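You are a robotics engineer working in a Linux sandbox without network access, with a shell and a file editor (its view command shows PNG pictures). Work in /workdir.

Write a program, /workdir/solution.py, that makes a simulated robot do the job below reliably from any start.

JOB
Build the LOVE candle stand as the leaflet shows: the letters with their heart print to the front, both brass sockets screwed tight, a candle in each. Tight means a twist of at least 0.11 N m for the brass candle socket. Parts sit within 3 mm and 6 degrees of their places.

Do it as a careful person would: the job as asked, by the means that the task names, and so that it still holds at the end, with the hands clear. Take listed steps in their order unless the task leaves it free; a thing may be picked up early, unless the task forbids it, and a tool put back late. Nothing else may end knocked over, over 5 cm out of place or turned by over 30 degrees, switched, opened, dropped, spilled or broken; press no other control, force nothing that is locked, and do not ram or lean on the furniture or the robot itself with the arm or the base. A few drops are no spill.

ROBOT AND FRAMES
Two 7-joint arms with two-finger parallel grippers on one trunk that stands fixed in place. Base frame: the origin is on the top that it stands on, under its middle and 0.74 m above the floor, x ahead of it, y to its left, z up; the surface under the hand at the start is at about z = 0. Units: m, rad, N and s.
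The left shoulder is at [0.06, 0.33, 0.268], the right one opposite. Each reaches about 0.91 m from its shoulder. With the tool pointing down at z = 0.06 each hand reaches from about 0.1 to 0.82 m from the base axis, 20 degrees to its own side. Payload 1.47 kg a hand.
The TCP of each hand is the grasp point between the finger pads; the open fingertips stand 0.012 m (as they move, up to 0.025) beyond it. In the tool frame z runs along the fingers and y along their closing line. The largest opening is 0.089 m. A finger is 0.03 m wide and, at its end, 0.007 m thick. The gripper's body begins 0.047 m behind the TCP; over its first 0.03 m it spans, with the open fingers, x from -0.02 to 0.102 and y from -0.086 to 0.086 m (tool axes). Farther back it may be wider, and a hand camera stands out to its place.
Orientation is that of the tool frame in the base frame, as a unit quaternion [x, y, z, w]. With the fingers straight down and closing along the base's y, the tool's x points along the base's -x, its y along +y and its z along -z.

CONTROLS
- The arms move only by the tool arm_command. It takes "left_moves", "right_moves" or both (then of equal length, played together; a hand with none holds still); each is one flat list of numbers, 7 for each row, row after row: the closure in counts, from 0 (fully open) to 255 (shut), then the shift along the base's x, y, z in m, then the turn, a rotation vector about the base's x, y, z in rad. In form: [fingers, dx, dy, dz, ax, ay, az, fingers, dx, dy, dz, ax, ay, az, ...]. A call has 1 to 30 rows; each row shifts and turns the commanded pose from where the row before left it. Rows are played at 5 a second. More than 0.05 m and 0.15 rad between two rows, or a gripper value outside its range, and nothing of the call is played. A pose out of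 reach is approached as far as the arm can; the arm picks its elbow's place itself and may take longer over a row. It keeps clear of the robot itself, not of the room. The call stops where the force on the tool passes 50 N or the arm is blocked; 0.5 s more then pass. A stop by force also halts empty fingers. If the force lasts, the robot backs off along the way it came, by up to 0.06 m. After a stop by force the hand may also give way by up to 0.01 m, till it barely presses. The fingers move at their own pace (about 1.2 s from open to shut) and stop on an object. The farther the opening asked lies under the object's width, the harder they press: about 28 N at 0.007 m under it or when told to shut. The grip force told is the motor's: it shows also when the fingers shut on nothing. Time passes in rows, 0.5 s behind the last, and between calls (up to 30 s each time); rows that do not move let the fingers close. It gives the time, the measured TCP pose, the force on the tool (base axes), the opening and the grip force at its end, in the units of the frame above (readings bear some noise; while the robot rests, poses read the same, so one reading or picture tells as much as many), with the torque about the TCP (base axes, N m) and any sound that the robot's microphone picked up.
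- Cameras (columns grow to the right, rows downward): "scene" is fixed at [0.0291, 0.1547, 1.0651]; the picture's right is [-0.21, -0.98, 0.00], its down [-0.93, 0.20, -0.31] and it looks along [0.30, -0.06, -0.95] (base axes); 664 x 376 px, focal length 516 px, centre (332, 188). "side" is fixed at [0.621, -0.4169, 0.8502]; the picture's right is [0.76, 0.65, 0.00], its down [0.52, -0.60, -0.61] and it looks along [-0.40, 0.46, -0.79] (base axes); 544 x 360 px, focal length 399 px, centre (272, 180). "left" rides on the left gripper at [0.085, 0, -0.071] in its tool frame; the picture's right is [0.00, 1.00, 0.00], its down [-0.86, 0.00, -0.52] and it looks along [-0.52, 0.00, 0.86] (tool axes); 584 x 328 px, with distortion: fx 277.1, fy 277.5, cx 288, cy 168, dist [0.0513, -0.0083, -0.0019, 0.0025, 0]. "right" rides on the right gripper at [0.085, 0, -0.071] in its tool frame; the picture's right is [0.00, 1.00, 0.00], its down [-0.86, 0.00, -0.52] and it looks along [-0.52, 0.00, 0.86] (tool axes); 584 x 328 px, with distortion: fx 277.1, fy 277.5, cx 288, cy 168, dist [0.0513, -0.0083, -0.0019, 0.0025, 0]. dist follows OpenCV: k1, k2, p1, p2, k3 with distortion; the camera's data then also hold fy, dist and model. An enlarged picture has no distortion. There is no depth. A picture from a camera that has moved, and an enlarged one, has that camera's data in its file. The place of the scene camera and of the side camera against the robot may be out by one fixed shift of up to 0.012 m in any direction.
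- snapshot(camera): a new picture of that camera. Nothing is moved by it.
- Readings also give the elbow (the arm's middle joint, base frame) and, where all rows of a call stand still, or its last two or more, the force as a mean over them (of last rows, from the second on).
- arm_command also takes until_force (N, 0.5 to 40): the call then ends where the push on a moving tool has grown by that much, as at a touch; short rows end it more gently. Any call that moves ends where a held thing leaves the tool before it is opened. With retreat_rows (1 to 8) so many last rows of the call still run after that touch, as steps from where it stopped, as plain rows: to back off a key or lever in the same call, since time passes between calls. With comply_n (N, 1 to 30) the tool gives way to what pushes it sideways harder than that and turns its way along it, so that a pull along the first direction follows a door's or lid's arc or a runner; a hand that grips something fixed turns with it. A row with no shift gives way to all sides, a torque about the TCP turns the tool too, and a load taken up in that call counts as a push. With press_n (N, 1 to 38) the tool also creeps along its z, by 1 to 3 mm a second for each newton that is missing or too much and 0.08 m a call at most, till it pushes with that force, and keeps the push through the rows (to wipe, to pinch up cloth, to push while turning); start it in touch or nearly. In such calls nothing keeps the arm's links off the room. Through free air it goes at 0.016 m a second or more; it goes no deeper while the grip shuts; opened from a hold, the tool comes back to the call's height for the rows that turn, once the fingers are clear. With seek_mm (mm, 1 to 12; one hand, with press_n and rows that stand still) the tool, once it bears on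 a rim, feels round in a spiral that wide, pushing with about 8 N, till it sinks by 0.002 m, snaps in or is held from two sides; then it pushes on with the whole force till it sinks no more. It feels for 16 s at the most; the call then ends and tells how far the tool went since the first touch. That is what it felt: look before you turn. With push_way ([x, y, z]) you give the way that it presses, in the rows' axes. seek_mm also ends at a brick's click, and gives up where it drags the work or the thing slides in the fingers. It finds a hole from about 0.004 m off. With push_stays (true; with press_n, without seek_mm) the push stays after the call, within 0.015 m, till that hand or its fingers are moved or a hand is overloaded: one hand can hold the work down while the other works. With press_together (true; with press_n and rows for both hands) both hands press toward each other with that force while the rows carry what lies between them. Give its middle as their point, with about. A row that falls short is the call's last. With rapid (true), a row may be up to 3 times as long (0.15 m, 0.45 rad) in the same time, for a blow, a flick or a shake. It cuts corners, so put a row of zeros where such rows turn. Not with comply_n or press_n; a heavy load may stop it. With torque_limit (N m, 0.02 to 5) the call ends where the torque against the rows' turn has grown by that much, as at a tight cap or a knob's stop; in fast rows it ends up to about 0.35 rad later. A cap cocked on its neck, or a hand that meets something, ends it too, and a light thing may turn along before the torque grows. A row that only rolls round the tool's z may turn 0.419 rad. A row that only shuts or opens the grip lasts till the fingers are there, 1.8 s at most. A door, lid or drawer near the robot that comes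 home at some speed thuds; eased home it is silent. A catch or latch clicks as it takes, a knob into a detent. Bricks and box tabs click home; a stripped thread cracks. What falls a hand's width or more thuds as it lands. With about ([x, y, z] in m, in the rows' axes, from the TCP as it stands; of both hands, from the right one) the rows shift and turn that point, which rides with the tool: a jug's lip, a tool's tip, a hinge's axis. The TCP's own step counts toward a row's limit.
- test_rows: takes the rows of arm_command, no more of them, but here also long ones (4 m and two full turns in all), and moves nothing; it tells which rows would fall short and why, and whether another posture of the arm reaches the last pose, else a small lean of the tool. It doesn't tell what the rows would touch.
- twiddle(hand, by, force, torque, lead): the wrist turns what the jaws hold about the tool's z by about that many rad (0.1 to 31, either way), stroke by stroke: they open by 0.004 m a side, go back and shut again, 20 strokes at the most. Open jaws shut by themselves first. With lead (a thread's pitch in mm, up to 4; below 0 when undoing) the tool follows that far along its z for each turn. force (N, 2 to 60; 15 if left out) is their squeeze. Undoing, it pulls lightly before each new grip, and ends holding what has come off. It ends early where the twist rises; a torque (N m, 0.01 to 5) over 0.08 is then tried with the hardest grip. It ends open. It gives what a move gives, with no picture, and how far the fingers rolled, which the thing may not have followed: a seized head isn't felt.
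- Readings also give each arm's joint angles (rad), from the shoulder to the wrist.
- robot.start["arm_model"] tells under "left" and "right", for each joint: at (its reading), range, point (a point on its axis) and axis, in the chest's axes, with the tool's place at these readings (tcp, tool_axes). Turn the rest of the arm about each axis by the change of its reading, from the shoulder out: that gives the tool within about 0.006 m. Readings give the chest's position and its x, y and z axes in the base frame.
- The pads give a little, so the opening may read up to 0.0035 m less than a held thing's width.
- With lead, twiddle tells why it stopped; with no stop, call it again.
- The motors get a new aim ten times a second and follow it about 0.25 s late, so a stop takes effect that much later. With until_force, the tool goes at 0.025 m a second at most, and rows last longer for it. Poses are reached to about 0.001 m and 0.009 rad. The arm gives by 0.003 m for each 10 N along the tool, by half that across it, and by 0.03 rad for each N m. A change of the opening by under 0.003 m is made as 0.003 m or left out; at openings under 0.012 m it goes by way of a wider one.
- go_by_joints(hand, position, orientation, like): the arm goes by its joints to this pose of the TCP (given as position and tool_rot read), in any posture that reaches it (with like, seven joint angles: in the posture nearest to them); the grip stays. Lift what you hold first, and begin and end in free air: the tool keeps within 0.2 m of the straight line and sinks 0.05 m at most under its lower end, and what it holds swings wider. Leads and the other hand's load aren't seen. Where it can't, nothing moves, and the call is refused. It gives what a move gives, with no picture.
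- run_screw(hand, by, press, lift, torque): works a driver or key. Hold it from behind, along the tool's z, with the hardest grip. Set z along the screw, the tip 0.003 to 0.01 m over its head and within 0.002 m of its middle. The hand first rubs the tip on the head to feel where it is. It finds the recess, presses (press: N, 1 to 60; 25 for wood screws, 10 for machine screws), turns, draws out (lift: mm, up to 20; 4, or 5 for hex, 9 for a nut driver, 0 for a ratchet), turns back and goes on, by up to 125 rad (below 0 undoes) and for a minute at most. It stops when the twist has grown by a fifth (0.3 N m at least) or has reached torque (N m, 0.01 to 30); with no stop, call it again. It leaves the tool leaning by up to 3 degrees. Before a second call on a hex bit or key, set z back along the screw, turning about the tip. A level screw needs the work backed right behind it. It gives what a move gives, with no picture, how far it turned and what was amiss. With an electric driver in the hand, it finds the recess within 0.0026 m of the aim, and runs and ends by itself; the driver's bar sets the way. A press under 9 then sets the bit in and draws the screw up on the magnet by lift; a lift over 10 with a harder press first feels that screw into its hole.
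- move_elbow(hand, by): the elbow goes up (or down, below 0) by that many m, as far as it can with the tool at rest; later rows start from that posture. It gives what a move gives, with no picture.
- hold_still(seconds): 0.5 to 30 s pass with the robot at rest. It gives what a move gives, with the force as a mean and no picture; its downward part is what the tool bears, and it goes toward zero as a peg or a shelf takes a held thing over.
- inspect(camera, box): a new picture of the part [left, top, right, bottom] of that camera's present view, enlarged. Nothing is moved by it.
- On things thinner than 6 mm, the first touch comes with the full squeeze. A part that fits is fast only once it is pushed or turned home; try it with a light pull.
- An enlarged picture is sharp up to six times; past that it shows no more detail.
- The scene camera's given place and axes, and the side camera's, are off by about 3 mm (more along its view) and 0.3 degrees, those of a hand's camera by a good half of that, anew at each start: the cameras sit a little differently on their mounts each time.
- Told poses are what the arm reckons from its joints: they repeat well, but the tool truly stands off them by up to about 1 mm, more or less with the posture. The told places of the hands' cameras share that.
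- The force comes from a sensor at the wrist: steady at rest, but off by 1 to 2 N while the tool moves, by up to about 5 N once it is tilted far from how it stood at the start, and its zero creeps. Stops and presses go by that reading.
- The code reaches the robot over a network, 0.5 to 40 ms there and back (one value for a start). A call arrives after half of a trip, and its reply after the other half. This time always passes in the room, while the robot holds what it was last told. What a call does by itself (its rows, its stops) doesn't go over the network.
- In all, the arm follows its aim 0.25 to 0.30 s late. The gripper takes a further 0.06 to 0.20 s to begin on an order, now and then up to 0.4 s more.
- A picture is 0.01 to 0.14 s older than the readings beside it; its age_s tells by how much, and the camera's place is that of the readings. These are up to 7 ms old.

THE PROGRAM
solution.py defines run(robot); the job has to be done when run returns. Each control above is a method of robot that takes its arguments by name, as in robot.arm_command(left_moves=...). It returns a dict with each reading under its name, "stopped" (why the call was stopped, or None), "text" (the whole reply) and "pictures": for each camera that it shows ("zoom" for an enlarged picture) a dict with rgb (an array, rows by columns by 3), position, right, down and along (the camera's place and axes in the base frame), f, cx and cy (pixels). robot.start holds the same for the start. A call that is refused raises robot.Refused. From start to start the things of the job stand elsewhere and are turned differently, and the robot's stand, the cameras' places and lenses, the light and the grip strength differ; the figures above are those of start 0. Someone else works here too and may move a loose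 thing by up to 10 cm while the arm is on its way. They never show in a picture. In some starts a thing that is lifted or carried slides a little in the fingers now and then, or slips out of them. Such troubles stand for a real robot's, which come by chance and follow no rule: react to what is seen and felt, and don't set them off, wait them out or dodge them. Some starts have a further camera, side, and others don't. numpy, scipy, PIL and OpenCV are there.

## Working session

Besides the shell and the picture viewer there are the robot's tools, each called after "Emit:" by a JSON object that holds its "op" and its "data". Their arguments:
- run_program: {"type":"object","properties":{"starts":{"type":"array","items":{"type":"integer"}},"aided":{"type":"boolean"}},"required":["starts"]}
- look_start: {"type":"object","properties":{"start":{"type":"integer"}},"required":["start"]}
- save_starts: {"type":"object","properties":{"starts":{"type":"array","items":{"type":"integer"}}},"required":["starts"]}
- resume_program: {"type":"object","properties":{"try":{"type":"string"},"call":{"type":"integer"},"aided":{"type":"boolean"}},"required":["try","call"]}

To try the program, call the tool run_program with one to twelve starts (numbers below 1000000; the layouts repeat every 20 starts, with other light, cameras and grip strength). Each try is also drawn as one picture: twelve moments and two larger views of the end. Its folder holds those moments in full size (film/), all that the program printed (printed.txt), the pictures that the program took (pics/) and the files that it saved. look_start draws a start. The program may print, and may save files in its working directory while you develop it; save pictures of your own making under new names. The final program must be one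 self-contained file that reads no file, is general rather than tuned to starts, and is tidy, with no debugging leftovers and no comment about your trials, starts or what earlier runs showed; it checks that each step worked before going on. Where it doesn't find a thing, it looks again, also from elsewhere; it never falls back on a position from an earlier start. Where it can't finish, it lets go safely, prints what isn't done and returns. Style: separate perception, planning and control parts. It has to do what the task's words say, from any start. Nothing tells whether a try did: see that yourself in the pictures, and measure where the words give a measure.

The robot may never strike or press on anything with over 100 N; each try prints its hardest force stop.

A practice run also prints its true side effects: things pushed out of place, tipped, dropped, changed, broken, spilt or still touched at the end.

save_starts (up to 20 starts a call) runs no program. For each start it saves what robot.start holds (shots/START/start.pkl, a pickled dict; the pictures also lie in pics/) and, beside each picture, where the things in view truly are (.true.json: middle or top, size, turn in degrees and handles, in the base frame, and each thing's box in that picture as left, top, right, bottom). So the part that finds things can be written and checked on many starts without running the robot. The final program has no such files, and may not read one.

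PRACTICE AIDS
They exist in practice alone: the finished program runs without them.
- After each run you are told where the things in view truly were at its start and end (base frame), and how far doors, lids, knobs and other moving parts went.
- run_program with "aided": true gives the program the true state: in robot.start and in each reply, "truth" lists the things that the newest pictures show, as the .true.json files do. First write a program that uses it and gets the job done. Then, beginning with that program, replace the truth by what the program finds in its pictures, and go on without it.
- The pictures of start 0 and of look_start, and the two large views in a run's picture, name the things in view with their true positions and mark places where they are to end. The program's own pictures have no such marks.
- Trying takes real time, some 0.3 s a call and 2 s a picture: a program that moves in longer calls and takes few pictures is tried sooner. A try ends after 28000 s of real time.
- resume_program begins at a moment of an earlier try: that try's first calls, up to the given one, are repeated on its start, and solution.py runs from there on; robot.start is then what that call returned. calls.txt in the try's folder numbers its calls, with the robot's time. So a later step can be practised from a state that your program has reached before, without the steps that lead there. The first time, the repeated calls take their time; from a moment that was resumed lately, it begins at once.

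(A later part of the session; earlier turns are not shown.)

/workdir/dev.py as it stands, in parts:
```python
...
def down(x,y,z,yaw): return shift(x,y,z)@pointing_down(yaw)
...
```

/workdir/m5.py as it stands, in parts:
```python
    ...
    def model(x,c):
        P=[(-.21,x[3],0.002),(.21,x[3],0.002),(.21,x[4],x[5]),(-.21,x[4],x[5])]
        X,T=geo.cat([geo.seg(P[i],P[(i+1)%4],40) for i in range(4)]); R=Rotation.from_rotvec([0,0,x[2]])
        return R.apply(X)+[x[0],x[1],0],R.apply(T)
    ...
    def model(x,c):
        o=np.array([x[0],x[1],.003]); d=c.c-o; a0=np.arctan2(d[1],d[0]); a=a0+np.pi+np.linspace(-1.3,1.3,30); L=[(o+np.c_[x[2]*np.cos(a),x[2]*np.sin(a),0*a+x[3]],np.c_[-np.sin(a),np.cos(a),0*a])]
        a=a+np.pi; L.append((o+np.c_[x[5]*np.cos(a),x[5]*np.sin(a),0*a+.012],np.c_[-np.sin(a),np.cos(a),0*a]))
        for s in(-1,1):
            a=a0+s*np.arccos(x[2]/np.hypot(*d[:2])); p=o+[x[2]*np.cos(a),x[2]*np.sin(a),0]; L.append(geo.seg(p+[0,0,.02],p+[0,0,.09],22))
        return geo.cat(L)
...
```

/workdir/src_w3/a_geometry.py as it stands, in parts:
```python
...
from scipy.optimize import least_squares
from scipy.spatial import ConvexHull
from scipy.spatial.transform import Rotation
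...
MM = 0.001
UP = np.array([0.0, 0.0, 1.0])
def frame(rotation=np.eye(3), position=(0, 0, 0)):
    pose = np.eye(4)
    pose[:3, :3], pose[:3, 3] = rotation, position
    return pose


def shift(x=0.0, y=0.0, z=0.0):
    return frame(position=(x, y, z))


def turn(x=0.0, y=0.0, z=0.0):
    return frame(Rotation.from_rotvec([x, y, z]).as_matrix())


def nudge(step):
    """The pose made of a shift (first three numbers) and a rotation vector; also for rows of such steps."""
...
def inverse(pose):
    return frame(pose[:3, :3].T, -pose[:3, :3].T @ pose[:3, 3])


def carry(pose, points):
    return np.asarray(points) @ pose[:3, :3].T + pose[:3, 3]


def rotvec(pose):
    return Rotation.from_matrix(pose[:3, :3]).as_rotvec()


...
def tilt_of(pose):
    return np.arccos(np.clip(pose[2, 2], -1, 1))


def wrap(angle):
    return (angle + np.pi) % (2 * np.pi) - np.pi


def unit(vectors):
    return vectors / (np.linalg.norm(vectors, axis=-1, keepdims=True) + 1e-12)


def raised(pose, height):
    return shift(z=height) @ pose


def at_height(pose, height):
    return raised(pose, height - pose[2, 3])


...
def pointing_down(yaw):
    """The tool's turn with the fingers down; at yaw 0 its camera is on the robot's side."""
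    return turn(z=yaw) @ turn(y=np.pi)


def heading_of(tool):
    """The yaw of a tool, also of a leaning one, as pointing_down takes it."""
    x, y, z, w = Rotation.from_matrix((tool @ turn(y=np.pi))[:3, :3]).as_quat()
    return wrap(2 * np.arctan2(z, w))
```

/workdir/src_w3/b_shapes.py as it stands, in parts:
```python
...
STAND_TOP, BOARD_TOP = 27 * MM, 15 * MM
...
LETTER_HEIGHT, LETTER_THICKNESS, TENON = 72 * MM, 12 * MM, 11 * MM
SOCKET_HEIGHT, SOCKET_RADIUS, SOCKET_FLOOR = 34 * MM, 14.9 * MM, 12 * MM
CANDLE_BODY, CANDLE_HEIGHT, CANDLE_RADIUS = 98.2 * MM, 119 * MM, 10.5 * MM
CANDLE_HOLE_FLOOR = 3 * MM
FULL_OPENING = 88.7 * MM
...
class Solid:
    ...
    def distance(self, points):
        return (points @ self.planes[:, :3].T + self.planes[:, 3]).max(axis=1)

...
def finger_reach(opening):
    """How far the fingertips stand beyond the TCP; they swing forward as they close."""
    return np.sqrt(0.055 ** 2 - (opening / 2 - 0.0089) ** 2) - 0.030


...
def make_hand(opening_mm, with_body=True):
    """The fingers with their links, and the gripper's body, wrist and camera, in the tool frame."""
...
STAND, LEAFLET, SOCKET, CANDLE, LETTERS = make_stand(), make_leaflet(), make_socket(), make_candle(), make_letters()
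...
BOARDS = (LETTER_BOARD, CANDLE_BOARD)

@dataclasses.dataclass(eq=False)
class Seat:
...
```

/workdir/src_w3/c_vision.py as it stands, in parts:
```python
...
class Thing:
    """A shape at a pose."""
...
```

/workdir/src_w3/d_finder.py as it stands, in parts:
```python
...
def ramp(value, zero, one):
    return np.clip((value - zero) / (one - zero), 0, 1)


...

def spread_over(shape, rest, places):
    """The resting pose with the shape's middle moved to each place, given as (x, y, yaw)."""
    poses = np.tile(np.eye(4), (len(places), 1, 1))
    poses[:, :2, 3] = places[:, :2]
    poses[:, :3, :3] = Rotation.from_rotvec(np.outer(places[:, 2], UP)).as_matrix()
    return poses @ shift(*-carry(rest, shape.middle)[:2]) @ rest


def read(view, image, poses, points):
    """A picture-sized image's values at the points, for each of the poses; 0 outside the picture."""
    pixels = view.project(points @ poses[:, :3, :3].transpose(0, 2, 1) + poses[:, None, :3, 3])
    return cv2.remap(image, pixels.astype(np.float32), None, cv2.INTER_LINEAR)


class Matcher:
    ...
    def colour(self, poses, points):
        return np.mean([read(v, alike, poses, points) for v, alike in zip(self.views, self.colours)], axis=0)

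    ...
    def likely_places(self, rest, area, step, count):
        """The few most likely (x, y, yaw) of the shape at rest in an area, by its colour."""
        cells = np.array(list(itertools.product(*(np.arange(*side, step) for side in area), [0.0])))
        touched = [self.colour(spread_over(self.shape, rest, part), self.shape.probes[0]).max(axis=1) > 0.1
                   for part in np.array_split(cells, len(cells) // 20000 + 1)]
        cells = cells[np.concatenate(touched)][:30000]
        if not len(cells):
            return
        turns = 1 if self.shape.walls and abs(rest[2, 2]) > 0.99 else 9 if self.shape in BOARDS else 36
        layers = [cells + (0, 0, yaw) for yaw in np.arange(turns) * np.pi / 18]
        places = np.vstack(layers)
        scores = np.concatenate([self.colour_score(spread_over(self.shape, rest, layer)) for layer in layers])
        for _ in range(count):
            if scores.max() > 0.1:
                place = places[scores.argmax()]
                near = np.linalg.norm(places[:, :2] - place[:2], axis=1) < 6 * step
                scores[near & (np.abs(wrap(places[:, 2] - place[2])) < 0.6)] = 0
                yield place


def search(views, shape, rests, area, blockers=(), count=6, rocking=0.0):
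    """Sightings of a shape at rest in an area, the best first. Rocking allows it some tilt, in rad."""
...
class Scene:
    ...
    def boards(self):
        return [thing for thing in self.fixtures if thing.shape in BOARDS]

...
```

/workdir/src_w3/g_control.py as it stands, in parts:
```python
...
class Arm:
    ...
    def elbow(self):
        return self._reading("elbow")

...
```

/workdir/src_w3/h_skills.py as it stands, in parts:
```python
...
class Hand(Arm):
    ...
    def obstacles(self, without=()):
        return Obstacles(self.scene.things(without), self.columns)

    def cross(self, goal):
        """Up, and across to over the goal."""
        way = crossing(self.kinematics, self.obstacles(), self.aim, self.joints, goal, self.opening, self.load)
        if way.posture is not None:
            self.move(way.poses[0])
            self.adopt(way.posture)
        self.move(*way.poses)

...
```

View /workdir/tmp/a.png

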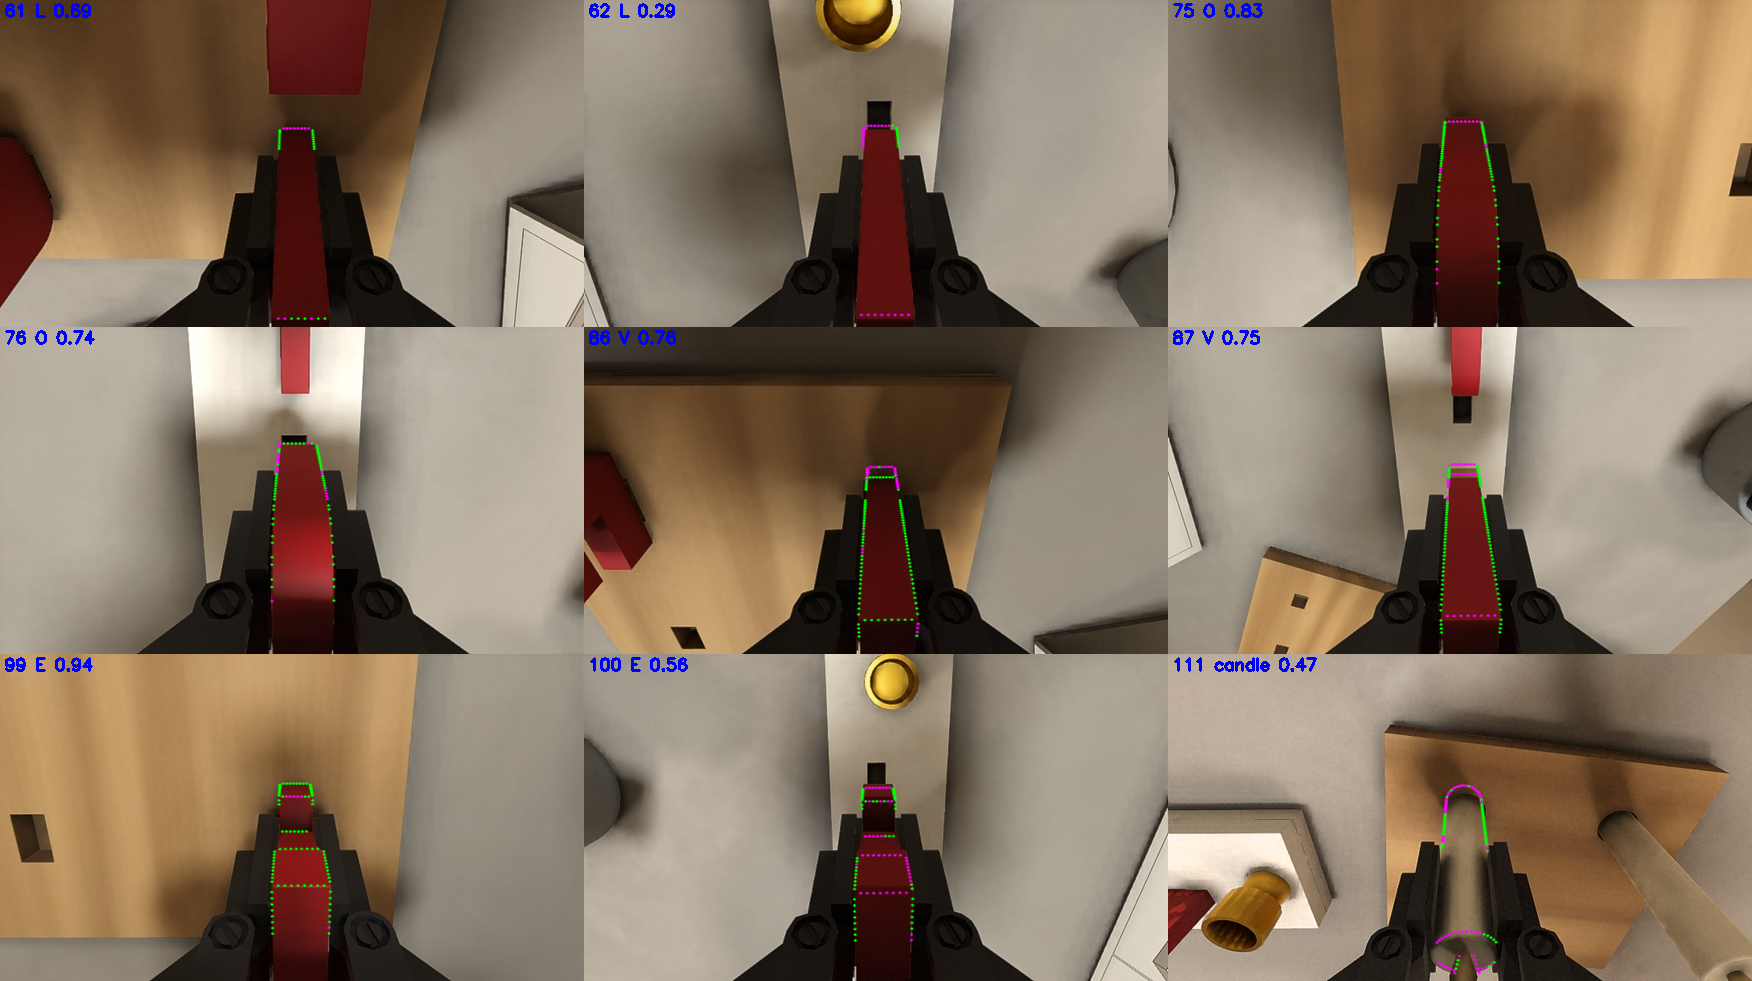

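```bash
cd /workdir && for r in 102 107; do echo == $r; grep -n "SETBACK in put_in" -B48 -A12 runs/015_start$r/log.txt | grep -v "stand s\|    |" | cut -c1-150 | tail -42; done; echo; sed -n 38,62p runs/015_start101/log.txt | cut -c1-190
```

```text
== 102
187-    true in hand letter l [ 7.8  0.7 17.9] est [ 8.7 -0.6  8.9] {'size': [0.048, 0.012, 0.083], 'tilt': 3}
188-   fit#94 L s0.32 (218.5 37.0 72.5 y-52.1 t0.2) d [-0.  -0.1  0. ] [-0.1 -0.   0. ]
189-    true in hand letter l [ 7.8  0.7 17.9] est [ 8.7 -0.6  8.9] {'size': [0.048, 0.012, 0.083], 'tilt': 3}
191- feel_down t545 l tool(214.3 42.7 84.1 h128) w12.0 ey0.32 j4 2.74 load(220.2 36.1 44.7 y-51.8 t0.2) False
192- carry_to t545 l tool(214.3 42.7 84.1 h128) w12.0 ey0.32 j4 2.74 load(220.2 36.1 44.7 y-51.8 t0.2) 
193-    true in hand letter l [ 8.1  0.5 18.1] est [ 8.7 -0.6  8.9] {'size': [0.048, 0.012, 0.083], 'tilt': 2}
194-   fit#96 L s0.30 (220.0 35.9 44.7 y-51.9 t0.3) d [0.  0.2 0. ] [-0.1 -0.   0.1]
196- feel_down t551 l tool(212.8 43.6 76.3 h129) w12.0 ey0.32 j4 2.75 load(218.6 37.0 36.9 y-51.3 t0.1) True
197-    true in hand letter l [ 7.8  0.6 18.7] est [ 8.7 -0.4  8.9] {'size': [0.048, 0.012, 0.083], 'tilt': 3}
198-   fit#98 L s0.22 (218.1 38.1 42.3 y-51.3 t0.7) d [ 0.  -0.1  0. ] [-0.1 -0.   0. ]
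200- feel_down t556 l tool(213.0 42.7 76.7 h129) w12.0 ey0.32 j4 2.74 load(218.8 36.2 37.3 y-51.5 t0.1) True
201-    true in hand letter l [ 6.8  0.3 18.4] est [ 8.7 -0.4  8.9] {'size': [0.048, 0.012, 0.083], 'tilt': 2}
202-   fit#100 L s0.26 (219.9 35.0 41.9 y-51.7 t0.3) d [ 0.  -0.3  0. ] [-0.1 -0.   0. ]
204- feel_down t563 l tool(213.5 41.5 76.5 h129) w12.0 ey0.31 j4 2.74 load(219.6 35.2 37.1 y-51.3 t0.1) True
205-    true in hand letter l [ 8.2  0.3 18.2] est [ 8.7 -0.7  8.9] {'size': [0.048, 0.012, 0.083], 'tilt': 2}
206-   fit#102 L s0.37 (219.0 35.3 41.8 y-51.3 t0.3) d [ 0.  -0.2  0. ] [-0.1 -0.   0.1]
208- feel_down t569 l tool(210.5 43.3 76.3 h129) w12.0 ey0.32 j4 2.75 load(216.9 37.1 36.9 y-51.1 t0.1) True
209-    true in hand letter l [ 7.7  0.7 18.4] est [ 8.7 -0.9  8.9] {'size': [0.048, 0.012, 0.083], 'tilt': 2}
210-   fit#104 L s0.41 (215.7 38.1 42.0 y-51.1 t0.2) d [0. 0. 0.] [-0.1 -0.   0.1]
212- feel_down t576 l tool(210.1 41.6 75.9 h130) w12.0 ey0.32 j4 2.75 load(216.2 35.2 36.5 y-50.8 t0.5) True
213-    true in hand letter l [ 7.1  0.3 17.6] est [ 8.7 -0.8  8.9] {'size': [0.048, 0.012, 0.083], 'tilt': 2}
214-   fit#106 L s0.36 (216.3 34.0 41.2 y-50.9 t0.6) d [0.  0.3 0. ] [-0.1  0.   0.1]
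216- feel_down t583 l tool(209.8 41.3 75.9 h130) w12.0 ey0.32 j4 2.75 load(216.2 34.8 36.6 y-50.6 t0.5) True
217-    true in hand letter l [ 7.4 -0.  18.5] est [ 8.7 -0.5  8.9] {'size': [0.048, 0.012, 0.083], 'tilt': 2}
218-   fit#108 L s0.41 (215.2 36.5 42.1 y-50.7 t0.2) d [ 0.  -0.3  0. ] [-0.1  0.   0. ]
220- feel_down t589 l tool(211.4 38.8 76.2 h130) w12.0 ey0.31 j4 2.73 load(217.7 32.7 36.8 y-50.7 t0.0) True
221-    true in hand letter l [ 7.5  0.4 18. ] est [ 8.7 -0.8  8.9] {'size': [0.048, 0.012, 0.083], 'tilt': 2}
222-   fit#110 L s0.36 (218.7 31.8 41.6 y-50.6 t0.3) d [ 0.  -0.1  0. ] [ 0.  0. -0.]
224- feel_down t596 l tool(207.9 42.6 76.3 h130) w12.0 ey0.32 j4 2.75 load(214.3 36.7 36.9 y-50.6 t0.3) True
225:!! SETBACK in put_in the letter L does not go in
226-Setback: the letter L does not go in
227- feel_down t599 l tool(206.7 44.8 75.9 h130) w12.0 ey0.32 j4 2.75 load(213.0 39.1 36.4 y-50.8 t0.6) True
228- let_go t602 l tool(206.7 44.9 148.7 h130) w28.1 ey0.35 j4 2.66  
229-== free_hands t604 
230- adopt t607 l tool(207.0 44.8 300.2 h130) w88.8 ey0.38 j4 2.32  
231- adopt t617 l tool(449.6 99.9 300.0 h-151) w88.8 ey0.31 j4 1.94  
232- adopt t624 r tool(420.4 -436.6 299.8 h180) w88.8 ey-0.43 j4 2.17  
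233- adopt t628 r tool(450.2 -100.3 300.2 h151) w88.8 ey-0.32 j4 1.93  
234-   search#112 stand 2s s0.73(262.0 -34.0 27.0 y-50.3 t0.0) s0.56(225.0 10.5 27.0 y-50.2 t0.0) s0.54(299.0 -78.6 27.0 y-50.3 t0.0)
235-   search#113 letter board 1s s0.86(293.0 261.3 15.0 y7.6 t0.0) s0.86(293.0 261.3 15.0 y97.6 t0.0) s0.86(293.0 261.4 15.0 y97.6 t0.0)
236-   search#114 candle board 1s s0.71(335.2 -363.9 15.0 y95.6 t0.0) s0.70(335.2 -363.9 15.0 y5.6 t0.0) s0.62(304.1 253.2 15.0 y7.6 t0.0)
237-   search#115 leaflet 1s s0.77(477.9 -8.6 0.0 y-89.9 t0.0) s0.33(609.0 11.8 0.0 y90.3 t0.0) s0.19(595.8 -25.6 0.0 y-52.8 t0.0)
== 107
146-    true in hand letter l [ 8.  -0.1 13.2] est [8.4 0.4 9.1] {'size': [0.048, 0.012, 0.083], 'tilt': 2}
147-   fit#67 L s0.46 (261.8 136.1 102.6 y-51.0 t0.3) d [-0.   0.2 -0. ] [-0. -0.  0.]
148-    true in hand letter l [ 8.  -0.1 13.2] est [8.4 0.6 9.1] {'size': [0.048, 0.012, 0.083], 'tilt': 2}
150- feel_down t467 l tool(257.0 142.7 83.3 h129) w12.0 ey0.33 j4 2.90 load(261.9 135.7 43.7 y-51.2 t0.3) False
151- carry_to t467 l tool(257.0 142.7 83.3 h129) w12.0 ey0.33 j4 2.90 load(261.9 135.7 43.7 y-51.2 t0.3) 
152-    true in hand letter l [ 7.6 -0.3 13.3] est [8.4 0.6 9.1] {'size': [0.048, 0.012, 0.083], 'tilt': 2}
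153-   fit#69 L s0.36 (261.9 135.7 43.7 y-51.2 t0.3) d [ 0.  -0.1 -0. ] [-0.  0.  0.]
155- feel_down t473 l tool(257.1 142.0 70.8 h128) w12.0 ey0.32 j4 2.92 load(261.9 134.9 31.2 y-51.6 t0.3) True
156-    true in hand letter l [ 7.7 -0.4 12.7] est [8.4 0.5 9.1] {'size': [0.048, 0.012, 0.083], 'tilt': 1}
157-   fit#71 L s0.36 (261.9 134.8 42.1 y-51.6 t0.3) d [-0.  -0.1 -0. ] [-0.  0.  0.]
159- feel_down t480 l tool(255.8 142.5 81.4 h128) w12.0 ey0.33 j4 2.91 load(260.8 135.5 41.8 y-51.6 t0.3) True
160-    true in hand letter l [ 7.5 -0.7 13.4] est [8.4 0.4 9.1] {'size': [0.048, 0.012, 0.083], 'tilt': 1}
161-   fit#73 L s0.38 (260.6 135.4 41.8 y-51.6 t0.3) d [-0.   0.3 -0. ] [ 0.  0. -0.]
163- feel_down t485 l tool(257.0 141.7 70.8 h129) w12.0 ey0.32 j4 2.91 load(261.8 134.9 31.2 y-51.1 t0.2) True
164-    true in hand letter l [ 7.9 -0.4 13.1] est [8.4 0.7 9.1] {'size': [0.048, 0.012, 0.083], 'tilt': 2}
165-   fit#75 L s0.36 (261.4 134.8 42.5 y-51.1 t0.2) d [ 0.   0.3 -0. ] [ 0. -0. -0.]
167- feel_down t491 l tool(256.4 144.0 81.6 h128) w12.0 ey0.33 j4 2.91 load(260.8 137.0 42.0 y-51.6 t0.2) True
168-    true in hand letter l [ 7.6  0.1 12.6] est [8.4 1.  9.1] {'size': [0.048, 0.012, 0.083], 'tilt': 2}
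169-   fit#77 L s0.41 (261.1 137.0 42.0 y-51.5 t0.3) d [-0.  -0.1 -0. ] [ 0.1 -0.  -0.1]
171- feel_down t499 l tool(256.5 142.5 70.3 h128) w12.0 ey0.32 j4 2.92 load(261.3 135.5 30.7 y-51.5 t0.3) True
172-    true in hand letter l [ 7.4 -0.8 12.3] est [8.4 0.8 9.1] {'size': [0.048, 0.012, 0.083], 'tilt': 1}
173-   fit#79 L s0.36 (260.6 135.4 41.7 y-51.4 t0.3) d [-0. -0. -0.] [ 0.  0. -0.]
175- feel_down t502 l tool(256.2 143.7 80.0 h128) w12.0 ey0.33 j4 2.91 load(260.7 136.4 40.4 y-51.4 t0.4) True
176-    true in hand letter l [ 7.8 -0.4 12.4] est [8.4 0.7 9.1] {'size': [0.048, 0.012, 0.083], 'tilt': 1}
177-   fit#81 L s0.46 (260.4 136.7 41.8 y-51.5 t0.2) d [-0.  0. -0.] [ 0. -0. -0.]
179- feel_down t508 l tool(257.2 141.8 81.5 h128) w12.0 ey0.33 j4 2.90 load(261.5 134.7 41.9 y-51.4 t0.3) True
180-    true in hand letter l [ 7.5 -0.5 12.5] est [8.4 0.8 9.1] {'size': [0.048, 0.012, 0.083], 'tilt': 2}
181-   fit#83 L s0.38 (261.5 134.6 41.9 y-51.3 t0.4) d [-0.  -0.1 -0. ] [ 0. -0. -0.]
183- feel_down t514 l tool(253.5 145.0 81.5 h128) w12.0 ey0.33 j4 2.92 load(257.9 137.8 41.9 y-51.3 t0.4) True
184:!! SETBACK in put_in the letter L does not go in
185-Setback: the letter L does not go in
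186- feel_down t516 l tool(253.5 145.0 81.5 h128) w12.0 ey0.33 j4 2.92 load(257.9 137.8 41.9 y-51.3 t0.4) True
187- let_go t520 l tool(253.8 145.9 154.7 h128) w27.9 ey0.36 j4 2.81  
188-== free_hands t522 
189- adopt t526 l tool(253.7 145.7 300.0 h128) w88.7 ey0.32 j4 2.43  
190- adopt t535 l tool(420.3 463.8 300.3 h180) w88.7 ey0.43 j4 2.14  
191- adopt t542 l tool(449.6 99.5 299.7 h-151) w88.7 ey0.30 j4 1.93  
192- adopt t548 r tool(419.9 -336.2 299.6 h180) w88.7 ey-0.42 j4 2.22  
193- adopt t552 r tool(450.2 -99.9 299.9 h152) w88.7 ey-0.32 j4 1.93  
194-   search#85 stand 2s s0.87(308.0 63.2 27.0 y-51.0 t0.0) s0.59(344.4 18.2 27.0 y-51.0 t0.0) s0.57(271.2 108.6 27.0 y-51.0 t0.0)
195-   search#86 letter board 1s s0.95(355.3 412.5 15.0 y21.5 t0.0) s0.49(375.9 -216.9 15.0 y-8.3 t0.0) s0.49(375.9 -216.9 15.0 y81.7 t0.0)
196-   search#87 candle board 1s s0.97(382.9 -207.7 15.0 y81.7 t0.0) s0.97(382.9 -207.7 15.0 y-8.3 t0.0) s0.97(382.9 -207.7 15.0 y81.7 t0.0)

    true in hand e socket [ 0.3  0.1 15. ] est [-0.1  0.4 15. ] {'size': [0.03, 0.03, 0.034], 'tilt': 0}
   fit#15 socket s0.98 (249.3 -263.7 14.8 y-139.1 t0.1) d [ 0.  -1.   0.2] [-0.  -0.1  0. ]
 take t151 r tool(249.7 -264.1 47.0 h-139) w29.1 ey-0.59 j4 3.08 load(249.3 -263.7 14.8 y-139.1 t0.1) 
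 lift t152 r tool(249.9 -264.2 72.4 h-139) w28.8 ey-0.60 j4 3.07 load(249.5 -263.9 40.2 y-139.1 t0.2) 
    true in hand e socket [ 1.5  0.6 34.1] est [-0.1 -0.6 15.1] {'size': [0.03, 0.03, 0.034], 'tilt': 0}
   fit#16 socket s0.20 (298.1 120.6 69.4 y-12.8 t0.7) d [ 0.4 -0.1 -0.4] [-0.2 -0.3  0. ]
   fit#17 socket s0.71 (291.8 121.2 49.0 y-14.0 t6.0) d [-0.8  0.2  1.3] [-0.5 -1.7  0.1]
    true in hand e socket [ 1.5  0.6 34.1] est [ 4.7 -0.8 35.2] {'size': [0.03, 0.03, 0.034], 'tilt': 0}
   fit#18 stand s0.74 (324.8 -26.0 27.0 y-78.7 t0.0) d [-2.1 -0.1  0. ] [-0.  -0.  -0.2]
   fit#19 stand s0.92 (324.5 -24.2 27.0 y-78.7 t0.0) d [0.3 0.3 0. ] [ 0. -0. -0.]
 feel_down t162 r tool(297.1 121.7 93.5 h-12) w28.8 ey-0.30 j4 2.01 load(296.1 122.3 41.0 y-12.9 t0.0) False
 carry_to t162 r tool(297.1 121.7 93.5 h-12) w28.8 ey-0.30 j4 2.01 load(296.1 122.3 41.0 y-12.9 t0.0) 
    true in hand e socket [ 0.9  0.8 33.6] est [ 4.7 -0.8 35.2] {'size': [0.03, 0.03, 0.034], 'tilt': 6}
   fit#20 socket s0.55 (296.2 122.3 40.9 y-12.9 t0.2) d [-0.1 -0.   0.1] [-0.1  0.2  0. ]
   fit#21 socket s0.48 (288.4 122.4 41.1 y-11.7 t10.2) d [-0.1 -0.   0.5] [-0.3 -0.2  0.1]
   fit#22 stand s0.64 (323.8 -24.1 27.0 y-78.8 t0.0) d [-0.6  0.1  0. ] [ 0.   0.  -0.2]
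   fit#23 stand s0.69 (323.6 -24.2 27.0 y-78.9 t0.0) d [0.1 0.2 0. ] [0.  0.  0.1]
    | right hand out of reach, approached as far as the arm can: row 1 (row 1: joint 1 at its end (1 is at the shoulder); short by 0.004 m and 0.017 rad)
    | right hand out of reach, approached as far as the arm can: row 1 (row 1: joint 1 at its end (1 is at the shoulder); short by 0.003 m and 0.0 rad)
 feel_down t166 r tool(297.9 121.9 94.8 h-12) w28.8 ey-0.30 j4 2.01 load(297.3 122.6 42.2 y-13.3 t0.3) False
    true in hand e socket [ 0.8  0.5 33.5] est [ 4.7 -0.8 35.3] {'size': [0.03, 0.03, 0.034], 'tilt': 7}
   fit#24 socket s0.52 (297.6 122.4 37.9 y-13.3 t0.4) d [-0.3 -0.2 -0.1] [-0. -0.  0.]
   fit#25 socket s0.77 (300.0 122.2 39.3 y-14.2 t4.9) d [ 0.1 -0.1  0.7] [-0.8 -6.4  0. ]
   fit#26 stand s0.68 (323.8 -24.1 27.0 y-78.9 t0.0) d [-0.1  0.   0. ] [-0. -0. -0.]
   fit#27 stand s0.72 (323.6 -24.2 27.0 y-78.9 t0.0) d [0.2 0.3 0. ] [0.  0.  0.2]
```

```bash
cd /workdir && python - <<'E'
import glob,re
for f in sorted(glob.glob('runs/01[45]*/log.txt')):
    L=open(f).read().split('\n')
    for i,l in enumerate(L):
        if l.startswith('== review'):
            j=i-1; o=[]
            while not L[j].strip().startswith('fit') or 'stand' not in L[j]:
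                m=re.search(r'fit#\d+ (\w+) s([\d.]+) \(\S+ \S+ (\S+)',L[j])
                if m: o.append(f'{m.group(1)[:2]} {m.group(2)}')
                j-=1
            print(f[5:17],L[j].split()[2],' '.join(o[::-1]))
E
grep -h "^ *|" runs/015*/log.txt | cut -c1-60 | sort | uniq -c | sort -rn | head -20; grep -h "go_by" runs/015_start104/calls.txt | head -2 | cut -c1-300
```

```text
014_start64/ s0.93 so 0.95 so 0.84 so 0.86 L 0.22 L 0.67 O 0.05 O 0.13 V 0.05 V 0.16 E 0.08 E 0.18 ca 0.09 ca 0.18 ca 0.06 ca 0.27
014_start64/ s0.93 so 0.94 so 0.87 L 0.19 L 0.66 O 0.06 O 0.13 V 0.06 V 0.16 E 0.08 E 0.19 ca 0.10 ca 0.19 ca 0.05 ca 0.23
014_start68/ s1.00 so 0.79 so 0.61 so 0.85 so 0.83 L 0.74 L 0.74 O 0.76 O 0.78 V 0.75 V 0.71 E 0.91 ca 0.90 ca 0.88
015_start101 s0.97 so 0.48 so 0.58 so 0.13 so 0.11 L 0.10 L 0.24 O 0.05 O 0.08 V 0.07 V 0.14 E 0.06 E 0.16 ca 0.17 ca 0.25 ca 0.11 ca 0.10
015_start101 s0.97 so 0.47 so 0.61 so 0.13 so 0.12 L 0.10 L 0.13 O 0.05 O 0.10 V 0.06 V 0.13 E 0.06 E 0.14 ca 0.23 ca 0.30 ca 0.12 ca 0.14
015_start102 s0.94 so 0.08 so 0.07 so 0.06 so 0.09 L 0.05 L 0.18 O 0.03 O 0.10 V 0.04 V 0.14 E 0.15 E 0.23 ca 0.02 ca 0.07 ca 0.06 ca 0.18
015_start102 s0.90 so 0.73 so 0.55 so 0.79 so 0.79 L 0.70 L 0.68 O 0.07 O 0.14 V 0.05 V 0.11 E 0.07 E 0.23 ca 0.06 ca 0.18 ca 0.14 ca 0.16
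015_start103 s0.99 so 0.84 so 0.58 so 0.92 L 0.96 O 0.86 V 0.86 E 0.99 ca 0.79 ca 0.70 ca 0.91
015_start104 s1.00 so 0.90 so 0.81 so 0.82 L 0.88 O 0.82 O 0.82 V 0.88 E 0.91 ca 0.89 ca 0.88
015_start105 s0.99 so 0.81 so 0.70 so 0.86 L 0.87 O 0.84 O 0.82 V 0.81 V 0.82 E 0.97 ca 0.88 ca 0.90
015_start106 s0.99 so 0.80 so 0.55 so 0.90 L 0.72 L 0.72 O 0.73 O 0.75 V 0.67 V 0.63 E 0.84 E 0.86 ca 0.86 ca 0.86
015_start107 s0.90 so 0.91 so 0.91 L 0.18 L 0.38 O 0.04 O 0.12 V 0.05 V 0.13 E 0.08 E 0.21 ca 0.05 ca 0.24 ca 0.12 ca 0.35
015_start107 s0.89 so 0.90 so 0.88 L 0.20 L 0.35 O 0.04 O 0.19 V 0.05 V 0.12 E 0.08 E 0.21 ca 0.04 ca 0.21 ca 0.10 ca 0.26
015_start113 s1.00 so 0.96 so 0.95 L 0.90 O 0.85 O 0.83 V 0.85 V 0.84 E 0.06 E 0.21 ca 0.09 ca 0.22 ca 0.16 ca 0.24
    408     | head pan, tilt: [-0.237, 1.073]
    338     | stops so far: 1
     44     | hardest press of base, trunk or arm so far: 201 N
     42     | stops so far: 2
      4     | the left forearm leant on something, up to 6 N
      4     | right hand out of reach, approached as far as the arm 
      2     | stops so far: 3
      2     | hardest press of base, trunk or arm so far: 48 N
      1     | the left forearm leant on something, up to 53 N
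      1     | the left forearm leant on something, up to 24 N
      1     | the left forearm leant on something, up to 220 N
      1     | the left forearm leant on something, up to 132 N
      1     | the left forearm leant on something, up to 12 N
      1     | the left forearm leant on something, up to 10 N
      1     | stopped in row 8 (left hand): the arm was blocked (for
      1     | stopped in row 4 (left hand): the arm was blocked (for
      1     | stopped in row 15 (left hand): the arm was blocked (fo
      1     | stopped in row 1 (left hand): the arm was blocked (for
33 60.9 s go_by_joints
64 122.4 s go_by_joints
```

```bash
cd /workdir && cat > src/e_planning.py <<'E'
# =============================================================================
# Planning: arm postures
# =============================================================================

class Kinematics:
    """One arm's joints, from the model that the robot gives of itself."""

    LIMIT_MARGINS = np.array([0.9, 0.3, 0.6, 0.3, 0.3, 0.3, 0.45])

    def __init__(self, model, chest):
        self.rest = np.array(model["at"])
        self.low, self.high = np.array(model["range"]).T
        self.points = carry(chest, model["point"])
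        self.axes = unit(np.array(model["axis"]) @ chest[:3, :3].T)
        axes = Rotation.from_matrix(np.array(model["tool_axes"]).T).as_matrix()
        self.tool = chest @ frame(axes, model["tcp"])
        self.shoulder = self.points[0]
        self.outward = np.sign(self.shoulder[1])
        self.elbow_room = max(abs(self.shoulder[1]) + 0.04, self.outward * self.points[3, 1])

    def forward(self, joints):
        """The tool's pose, and each joint's place and axis."""
        chain, points, axes = np.eye(4), [], []
        for point, axis, angle in zip(self.points, self.axes, joints - self.rest):
            points.append(carry(chain, point))
            axes.append(chain[:3, :3] @ axis)
            spin = cv2.Rodrigues(axis * angle)[0]
            chain = chain @ frame(spin, point - spin @ point)
        return chain @ self.tool, np.array(points), np.array(axes)

    def strain(self, joints, tool, seed):
        """What a posture lacks: the tool off its pose, joints near their ends, the elbow far out, in or down."""
        reached, points, _ = self.forward(joints)
        twist = cv2.Rodrigues(reached[:3, :3] @ tool[:3, :3].T)[0].ravel()
        near_end = np.maximum(0, 1 - np.minimum(joints - self.low, self.high - joints) / self.LIMIT_MARGINS)
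        out, height = self.outward * points[3, 1], points[3, 2] - self.shoulder[2]
        return np.r_[(reached[:3, 3] - tool[:3, 3]) / MM, 300 * twist, 2 * near_end,
                     max(0, out - abs(self.shoulder[1]) - 0.015) / 0.025, max(0, 0.18 - out) / 0.05,
                     max(0, 0.08 - height) / 0.03, 0.5 * joints[2], 0.05 * (joints - seed)]

    def posture(self, tool):
        """The least strained joint angles that hold the tool at its pose, and their cost."""
        fits = [least_squares(self.strain, np.clip(seed, self.low + 0.01, self.high - 0.01), args=(tool, seed),
                              bounds=(self.low, self.high), max_nfev=40, ftol=1e-3) for seed in self._seeds(tool)]
        best = min(fits, key=lambda f: f.cost)
        return best.x, best.cost

    def _seeds(self, tool):
        for swing in (0.8, -0.8):
            joints = np.array([self.axes[0][2] * self.bearing(tool), -0.5, swing, 2.4, 0.0, 1.2, 0.0])
            joints[6] = wrap(self.wrist_sense * (heading_of(tool) - heading_of(self.forward(joints)[0])))
            yield joints

    def trace(self, joints, poses):
        """The postures in which the arm follows the poses: it moves its joints as little as it can."""
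        path = [joints]
        for pose in poses:
            for _ in range(3):
                tool, points, axes = self.forward(joints)
                slopes = np.vstack([np.cross(axes, tool[:3, 3] - points).T, axes.T])
                miss = np.r_[pose[:3, 3] - tool[:3, 3], rotvec(pose @ inverse(tool))]
                wanted = joints + np.linalg.lstsq(slopes, miss, rcond=0.003)[0]
                free = (wanted > self.low) & (wanted < self.high)
                joints = np.clip(joints + np.linalg.lstsq(slopes * free, miss, rcond=0.003)[0], self.low, self.high)
            path.append(joints)
        return np.array(path)

    def elbow_excess(self, path):
        """How far the elbow gets beyond its room, or beyond where it sets out, in these postures."""
        out = [self.outward * self.forward(joints)[1][3, 1] for joints in path]
        return max(out) - max(out[0], self.elbow_room)

    def excess(self, path):
        """The same, where a joint that comes close to its end counts as some centimetres."""
        at_end = np.minimum(path - self.low, self.high - path).min() < 0.03
        return max(0.0, self.elbow_excess(path)) + 0.03 * at_end

    @property
    def wrist_sense(self):
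        """+1 if the last joint turns a tool that points down anticlockwise, else -1."""
        return -np.sign(self.axes[6] @ self.tool[:3, 2])

    def bearing(self, tool):
        return np.arctan2(*(tool[:2, 3] - self.shoulder[:2])[::-1])

    def spin_between(self, tool, joints, goal, goal_joints):
        """The yaw from one pose to the next, the way round that the wrist's range allows."""
        about = self.wrist_sense * (goal_joints[6] - joints[6]) + self.bearing(goal) - self.bearing(tool)
        return about + wrap(heading_of(goal) - heading_of(tool) - about)


# =============================================================================
# Planning: paths that keep clear
# =============================================================================

SLIDE_ROOM = 20 * MM
Crossing = collections.namedtuple("Crossing", "excess poses")
Swing = collections.namedtuple("Swing", "leaving arriving posture")


def between(start, goal, spin=None, stride=0.04):
    """Poses along a straight move, each within a row's reach of the last; spin is its yaw."""
    spin = wrap(heading_of(goal) - heading_of(start)) if spin is None else spin
    lean = rotvec(turn(z=-spin) @ goal @ inverse(start))
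    way = goal[:3, 3] - start[:3, 3]
    count = int(max(np.linalg.norm(way) / stride, (abs(spin) + np.linalg.norm(lean)) / 0.14)) + 1
    return [frame((turn(z=t * spin) @ turn(*t * lean) @ start)[:3, :3], start[:3, 3] + t * way)
            for t in np.arange(1, count + 1) / count]


def waiting_pose(scene, outward):
    """Where a hand waits: high up, on its own side of the stand."""
    y = 0.3 * outward if scene.stand is None else np.clip(scene.stand.pose[1, 3] + 0.4 * outward, -0.5, 0.5)
    return shift(0.42, y, 0.30) @ pointing_down(np.pi)


class Obstacles:
    """The table, the walls beyond the far corner (x, y), and some things, as points to keep away from."""

    def __init__(self, things, far_corner):
        self.points = np.vstack([carry(pose, shape.skin) for shape, pose in things])
        self.far_corner = far_corner

    def clearance(self, tools, opening, load=None, floor=0.0):
        """The least room, up to 3 cm, around the hand and its load over these poses.

        A load is a thing posed in the tool frame. Whatever lies under the floor height is left out.
        """
        bodies = [Thing(make_hand(round(opening / MM)), np.eye(4))] + ([load] if load else [])
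        points, least = self.points[self.points[:, 2] >= floor], 0.03
        for tool, (shape, offset) in itertools.product(tools, bodies):
            corners = carry(tool @ offset, shape.corners)
            least = min(least, (self.far_corner - corners[:, :2]).min(), least if floor else corners[:, 2].min())
            local = carry(inverse(tool @ offset), points)
            local = local[np.linalg.norm(local - shape.middle, axis=1) < shape.radius + 0.03]
            for solid in shape.solids:
                low, high = solid.corners.min(axis=0) - 0.03, solid.corners.max(axis=0) + 0.03
                least = solid.distance(local[np.all((local > low) & (local < high), axis=1)]).min(initial=least)
        return least

    def passage(self, poses, opening, load, lowest):
        """The poses at the lowest height of the TCP at which all is clear, even if the load slides down."""
        best = (-np.inf, None)
        for height in np.arange(lowest, max(lowest, 0.34) + 0.01, 0.015):
            level = [at_height(pose, height) for pose in poses]
            room = self.clearance([raised(pose, -SLIDE_ROOM) for pose in level], opening, load)
            best = max(best, (room, level), key=lambda option: round(option[0], 3))
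            if room > 0.016:
                break
        return best[1]


def crossing(kinematics, obstacles, start, joints, goal, lowest, opening, load):
    """A level way from over start to over goal, as low as can be. It bends away from the robot to spare the elbow."""
    spin, ways = kinematics.spin_between(start, joints, goal, kinematics.posture(goal)[0]), []
    for leaving, arriving in ((0.0, 0.0), (0.3, 0.0), (0.0, 0.3), (0.38, 0.0), (0.38, 0.38)):
        out, back = (shift(x=max(0.0, x - pose[0, 3])) @ pose for x, pose in ((leaving, start), (arriving, goal)))
        poses = between(start, out, stride=0.03) + between(out, back, spin, 0.03) + between(back, goal, stride=0.03)
        poses = obstacles.passage([start] + poses, opening, load, lowest)
        path = kinematics.trace(joints, between(start, poses[0]) + poses + between(poses[-1], goal))
        ways.append(Crossing(kinematics.excess(path), poses))
        if not ways[-1].excess:
            break
    return min(ways, key=lambda way: round(way.excess, 2))


def swing(kinematics, obstacles, start, joints, goal, lowest, opening, load):
    """A way by the joints from over start to over goal, to the posture that leads down to the best one there."""
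    goal_joints = kinematics.posture(goal)[0]
    for height in np.arange(lowest, max(lowest, 0.34) + 0.01, 0.03):
        leaving, arriving = at_height(start, height), at_height(goal, height)
        first = kinematics.trace(joints, between(start, leaving))[-1]
        last = kinematics.trace(goal_joints, between(goal, arriving))[-1]
        path = np.linspace(first, last, int(np.abs(last - first).max() / 0.12) + 3)
        room = obstacles.clearance([kinematics.forward(joints)[0] for joints in path], opening, load)
        if room > 0.025 and kinematics.elbow_excess(path) < 0.01:
            return Swing(leaving, arriving, last)
    return None


def viewpoints(kinematics, mount, obstacles, point, distance, sides):
    """Tool poses that aim the hand's camera at a point from several sides, as far as they can be taken."""
    for side in sides:
        tool = pointing_down(kinematics.bearing(shift(*point)) + np.pi + side)
        camera = tool @ mount
        tool = shift(*(point - distance * camera[:3, 2] - camera[:3, 3])) @ tool
        if obstacles.clearance([tool], FULL_OPENING) > 0.025 and kinematics.posture(tool)[1] < 1.0:
            yield tool


# =============================================================================
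# Planning: how to take a part, where to bring it, and how to turn it
# =============================================================================

Grasp = collections.namedtuple("Grasp", "tool width cost")
Transfer = collections.namedtuple("Transfer", "cost grasp source target")
NO_TRANSFER = Transfer(np.inf, None, None, None)
JAW_ROOM = 20 * MM
SOCKET_GRASP = Grasp(shift(z=32 * MM) @ pointing_down(0), 2 * SOCKET_RADIUS, 0.0)


def upright_grasps(shape):
    """Ways to hold an upright part: the tool's pose in the part's frame, and the width between the pads."""
    if shape is SOCKET:
        return [SOCKET_GRASP]
    if shape is CANDLE:
        return [Grasp(shift(z=85 * MM) @ pointing_down(0), 2 * CANDLE_RADIUS, 0.0)]
    middle = -8 * MM if shape.name == "L" else 0.0
    return [Grasp(shift(middle, 0, 40 * MM + 0.01 * pitch) @ pointing_down(yaw) @ turn(y=pitch),
                  LETTER_THICKNESS, 0.4 * pitch) for pitch in (0.0, 0.25, 0.5) for yaw in (np.pi, 0.0)]


def fallen_grasps(shape, pose, leans):
    """Ways to hold a part however it lies, with the fingers leaning by these angles and clear of the ground."""
    anchor = carry(pose, shape.middle + (0, 0, 0.2 * np.ptp(shape.corners[:, 2])))
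    ground = carry(pose, shape.corners)[:, 2].min()
    across = [unit(np.cross(pose[:3, 2], UP))] if shape.walls and abs(pose[2, 2]) < 0.9 else pose[:3, :2].T
    for lean, axis, sign in itertools.product(leans, across, (1, -1)):
        if abs(axis[2]) < 0.5:
            x = unit(np.cross(UP, sign * axis))
            tool = frame(np.column_stack([x, sign * axis, np.cross(x, sign * axis)]), anchor) @ turn(y=-lean)
            tool = tool @ shift(z=-10 * MM)
            fingers = carry(tool, make_hand(round(2 * np.abs((carry(pose, shape.corners) - anchor) @ axis).max() / MM),
                                            False).corners)
            tool = raised(tool, max(0.0, ground + 3 * MM - fingers[:, 2].min()))
            skin = carry(inverse(tool) @ pose, shape.skin)
            pinched = skin[(np.abs(skin[:, 0]) < 15 * MM) & (skin[:, 2] < finger_reach(0.03)), 1]
            if len(pinched) > 4:
                tool = tool @ shift(y=(pinched.max() + pinched.min()) / 2)
                yield Grasp(inverse(pose) @ tool, np.ptp(pinched), 0.3 * abs(lean))


def alike(shape, pose):
    """The poses that are the same to a part: an upright round one may be turned about its axis."""
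    return [pose @ turn(z=yaw) for yaw in np.arange(24 if shape.walls and abs(pose[2, 2]) > 0.9 else 1) * np.pi / 12]


def hand_cost(kinematics, obstacles, tool, opening):
    """How awkward it is to come down to this pose with the jaws open; infinite if it cannot be done."""
    way = [raised(tool, height) for height in (0.0, 0.02, 0.045, 0.07)]
    if obstacles.clearance(way, opening) < 1 * MM:
        return np.inf
    joints, cost = kinematics.posture(tool)
    tight = ramp(obstacles.clearance(way, opening, floor=0.04), 0.02, 0.0)
    return cost + 0.02 * joints[6] ** 2 + tight if cost < 4.0 else np.inf


def handiest(kinematics, obstacles, poses, grasp):
    """Of the part's poses, the one at which this grasp is least awkward, after its cost."""
    costs = [hand_cost(kinematics, obstacles, pose @ grasp.tool, grasp.width + JAW_ROOM) for pose in poses]
    return min(zip(costs, poses), key=lambda option: option[0], default=(np.inf, None))


def plan_transfer(kinematics, obstacles, part, targets, grasps):
    """The best way for one arm to take a part and bring it to one of the target poses."""
    best = NO_TRANSFER
    for grasp in grasps:
        if grasp.cost >= best.cost:
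            continue
        taking, source = handiest(kinematics, obstacles, alike(*part), grasp)
        if grasp.cost + taking >= best.cost:
            continue
        leaving, target = handiest(kinematics, obstacles, targets, grasp)
        cost = grasp.cost + taking + leaving
        if cost < best.cost:
            start, goal = source @ grasp.tool, raised(target @ grasp.tool, 0.015)
            way = crossing(kinematics, obstacles, start, kinematics.posture(start)[0], goal,
                           max(start[2, 3], goal[2, 3]) + 0.03, grasp.width, Thing(part.shape, inverse(grasp.tool)))
            best = min(best, Transfer(cost + 30 * way.excess, grasp, source, target), key=lambda t: t.cost)
    return best


def free_spots(scene, obstacles, near, count=5):
    """Places on the bare table among the things, with as much room around them as can be had."""
    ys = [thing.middle[1] for thing in scene.boards() + [scene.stand]]
    spots = np.array(list(itertools.product(np.arange(0.14, 0.52, 0.02), np.arange(min(ys), max(ys), 0.02))))
    room = KDTree(obstacles.points[obstacles.points[:, 2] < 0.2, :2]).query(spots)[0]
    merit = np.where(room > 0.045, np.minimum(room, 0.09) - 0.08 * np.linalg.norm(spots - near[:2], axis=1), -np.inf)
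    chosen = []
    while len(chosen) < count and np.isfinite(merit.max()):
        chosen.append(spots[merit.argmax()])
        merit[np.linalg.norm(spots - chosen[-1], axis=1) < 0.09] = -np.inf
    return chosen


def on_spots(shape, attitude, spots):
    """Poses of a part in this attitude on the table at the spots, facing eight ways."""
    places = [(x, y, 0, yaw) for x, y in spots for yaw in np.arange(8) * np.pi / 4]
    return list(spread_over(shape, grounded(shape, attitude), np.reshape(places, (-1, 4))))


def plan_righting(kinematics, obstacles, part, spots):
    """A transfer that stands a fallen part up, or else lays it down where that can be done next."""
    def awkwardness(pose):
        tools = [(pose @ grasp.tool, grasp.width + JAW_ROOM) for grasp in fallen_grasps(shape, pose, [1.0])
                 if grasp.tool[2, 2] < -0.5]
        return min((hand_cost(kinematics, obstacles, *tool) for tool in tools), default=np.inf)

    shape, pose = part
    grasps = list(fallen_grasps(shape, pose, (0.0, 0.4, 0.8, 1.0, -0.5)))
    plan = plan_transfer(kinematics, obstacles, part, on_spots(shape, np.eye(4), spots),
                         [grasp for grasp in grasps if grasp.tool[2, 2] < -0.5])
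    if plan.grasp is None:
        lying = on_spots(shape, pose if 1.0 < tilt_of(pose) < 2.0 else turn(x=np.pi / 2), spots)
        plan = plan_transfer(kinematics, obstacles, part, sorted(lying, key=awkwardness)[:5], grasps)
        plan = plan._replace(cost=plan.cost + 10)
    return plan


def screwing_arc(kinematics, obstacles, position):
    """The heading at which a clockwise stroke about a position starts, and how far it may turn."""
    step, opening = np.pi / 12, SOCKET_GRASP.width + JAW_ROOM
    headings = kinematics.bearing(shift(*position)) + np.pi + np.arange(9, -10, -1) * step
    clear = [obstacles.clearance([shift(*position) @ pointing_down(h)], opening, floor=0.04) > 8 * MM for h in headings]
    for steps in range(15, 3, -1):
        starts = [k for k in range(len(headings) - steps) if all(clear[k:k + steps + 1])]
        if starts:
            return headings[starts[len(starts) // 2]], steps * step
    return None


E
python - <<'E'
import re
def sub(f,a,b,n=1):
    s=open(f).read(); assert s.count(a)>=1,(f,a); open(f,'w').write(s.replace(a,b) if n==0 else s.replace(a,b,n))
sub('src/a_geometry.py','from scipy.spatial import ConvexHull','from scipy.spatial import ConvexHull, KDTree')
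f='src/d_finder.py'
sub(f,'''def spread_over(shape, rest, places):
    """The resting pose with the shape's middle moved to each place, given as (x, y, yaw)."""
    poses = np.tile(np.eye(4), (len(places), 1, 1))
    poses[:, :2, 3] = places[:, :2]
    poses[:, :3, :3] = Rotation.from_rotvec(np.outer(places[:, 2], UP)).as_matrix()
    return poses @ shift(*-carry(rest, shape.middle)[:2]) @ rest
''','''def ground_under(places, things):
    """The height of the table, a board or the stand under each place."""
    heights = np.zeros(len(places))
    for shape, pose in things:
        if shape in BOARDS + (STAND,):
            local = carry(inverse(pose), places[:, :3])[:, :2]
            heights[np.all(np.abs(local) < shape.corners[:, :2].max(axis=0), axis=1)] = pose[2, 3]
    return heights
''')
sub(f,'''        """The few most likely (x, y, yaw) of the shape at rest in an area, by its colour."""
        cells = np.array(list(itertools.product(*(np.arange(*side, step) for side in area), [0.0])))
''','''        """The few most likely (x, y, ground, yaw) of the shape at rest in an area, by its colour."""
        cells = np.array(list(itertools.product(*(np.arange(*side, step) for side in area), [0.0], [0.0])))
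        cells[:, 2] = ground_under(cells, self.blockers)
''')
sub(f,"cells + (0, 0, yaw)","cells + (0, 0, 0, yaw)")
sub(f,"places[:, 2] - place[2]","places[:, 3] - place[3]")
f='src/b_shapes.py'
sub(f,'''@dataclasses.dataclass(eq=False)''','''def grounded(shape, attitude):
    """The pose of a shape in this attitude, with its lowest point at height 0."""
    return raised(attitude, -carry(attitude, shape.corners)[:, 2].min())


def spread_over(shape, rest, places):
    """The resting pose with the shape's middle moved to each place, given as (x, y, ground, yaw)."""
    return nudge(np.c_[places[:, :3], np.outer(places[:, 3], UP)]) @ shift(*-carry(rest, shape.middle)[:2]) @ rest


def upright_rests(shape):
    """How a part stands upright: in its hole in a board, or on top of the ground."""
    sunk = shift(z=CANDLE_HOLE_FLOOR - BOARD_TOP if shape is CANDLE else 0.0)
    return [sunk] + [grounded(shape, np.eye(4))] * (shape is not SOCKET)


def fallen_rests(shape):
    """The other ways in which a part can come to rest: on any broad face of its hull."""
    if shape.walls:
        return [grounded(shape, turn(x=angle)) for angle in (np.pi / 2, np.pi)[:1 + (shape is SOCKET)]]
    hull, areas = ConvexHull(shape.corners), collections.Counter()
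    for plane, (a, b, c) in zip(hull.equations, shape.corners[hull.simplices]):
        areas[tuple(plane[:3].round(3) + 0.0)] += np.linalg.norm(np.cross(b - a, c - a)) / 2
    downs = [normal for normal, area in areas.items() if area > 200 * MM ** 2 and normal[2] > -0.9]
    return [grounded(shape, frame(Rotation.align_vectors([-UP], [down])[0].as_matrix())) for down in downs]


@dataclasses.dataclass(eq=False)''')
E
python -c "import scipy; print(scipy.__version__)"
```

```text
1.16.1
```

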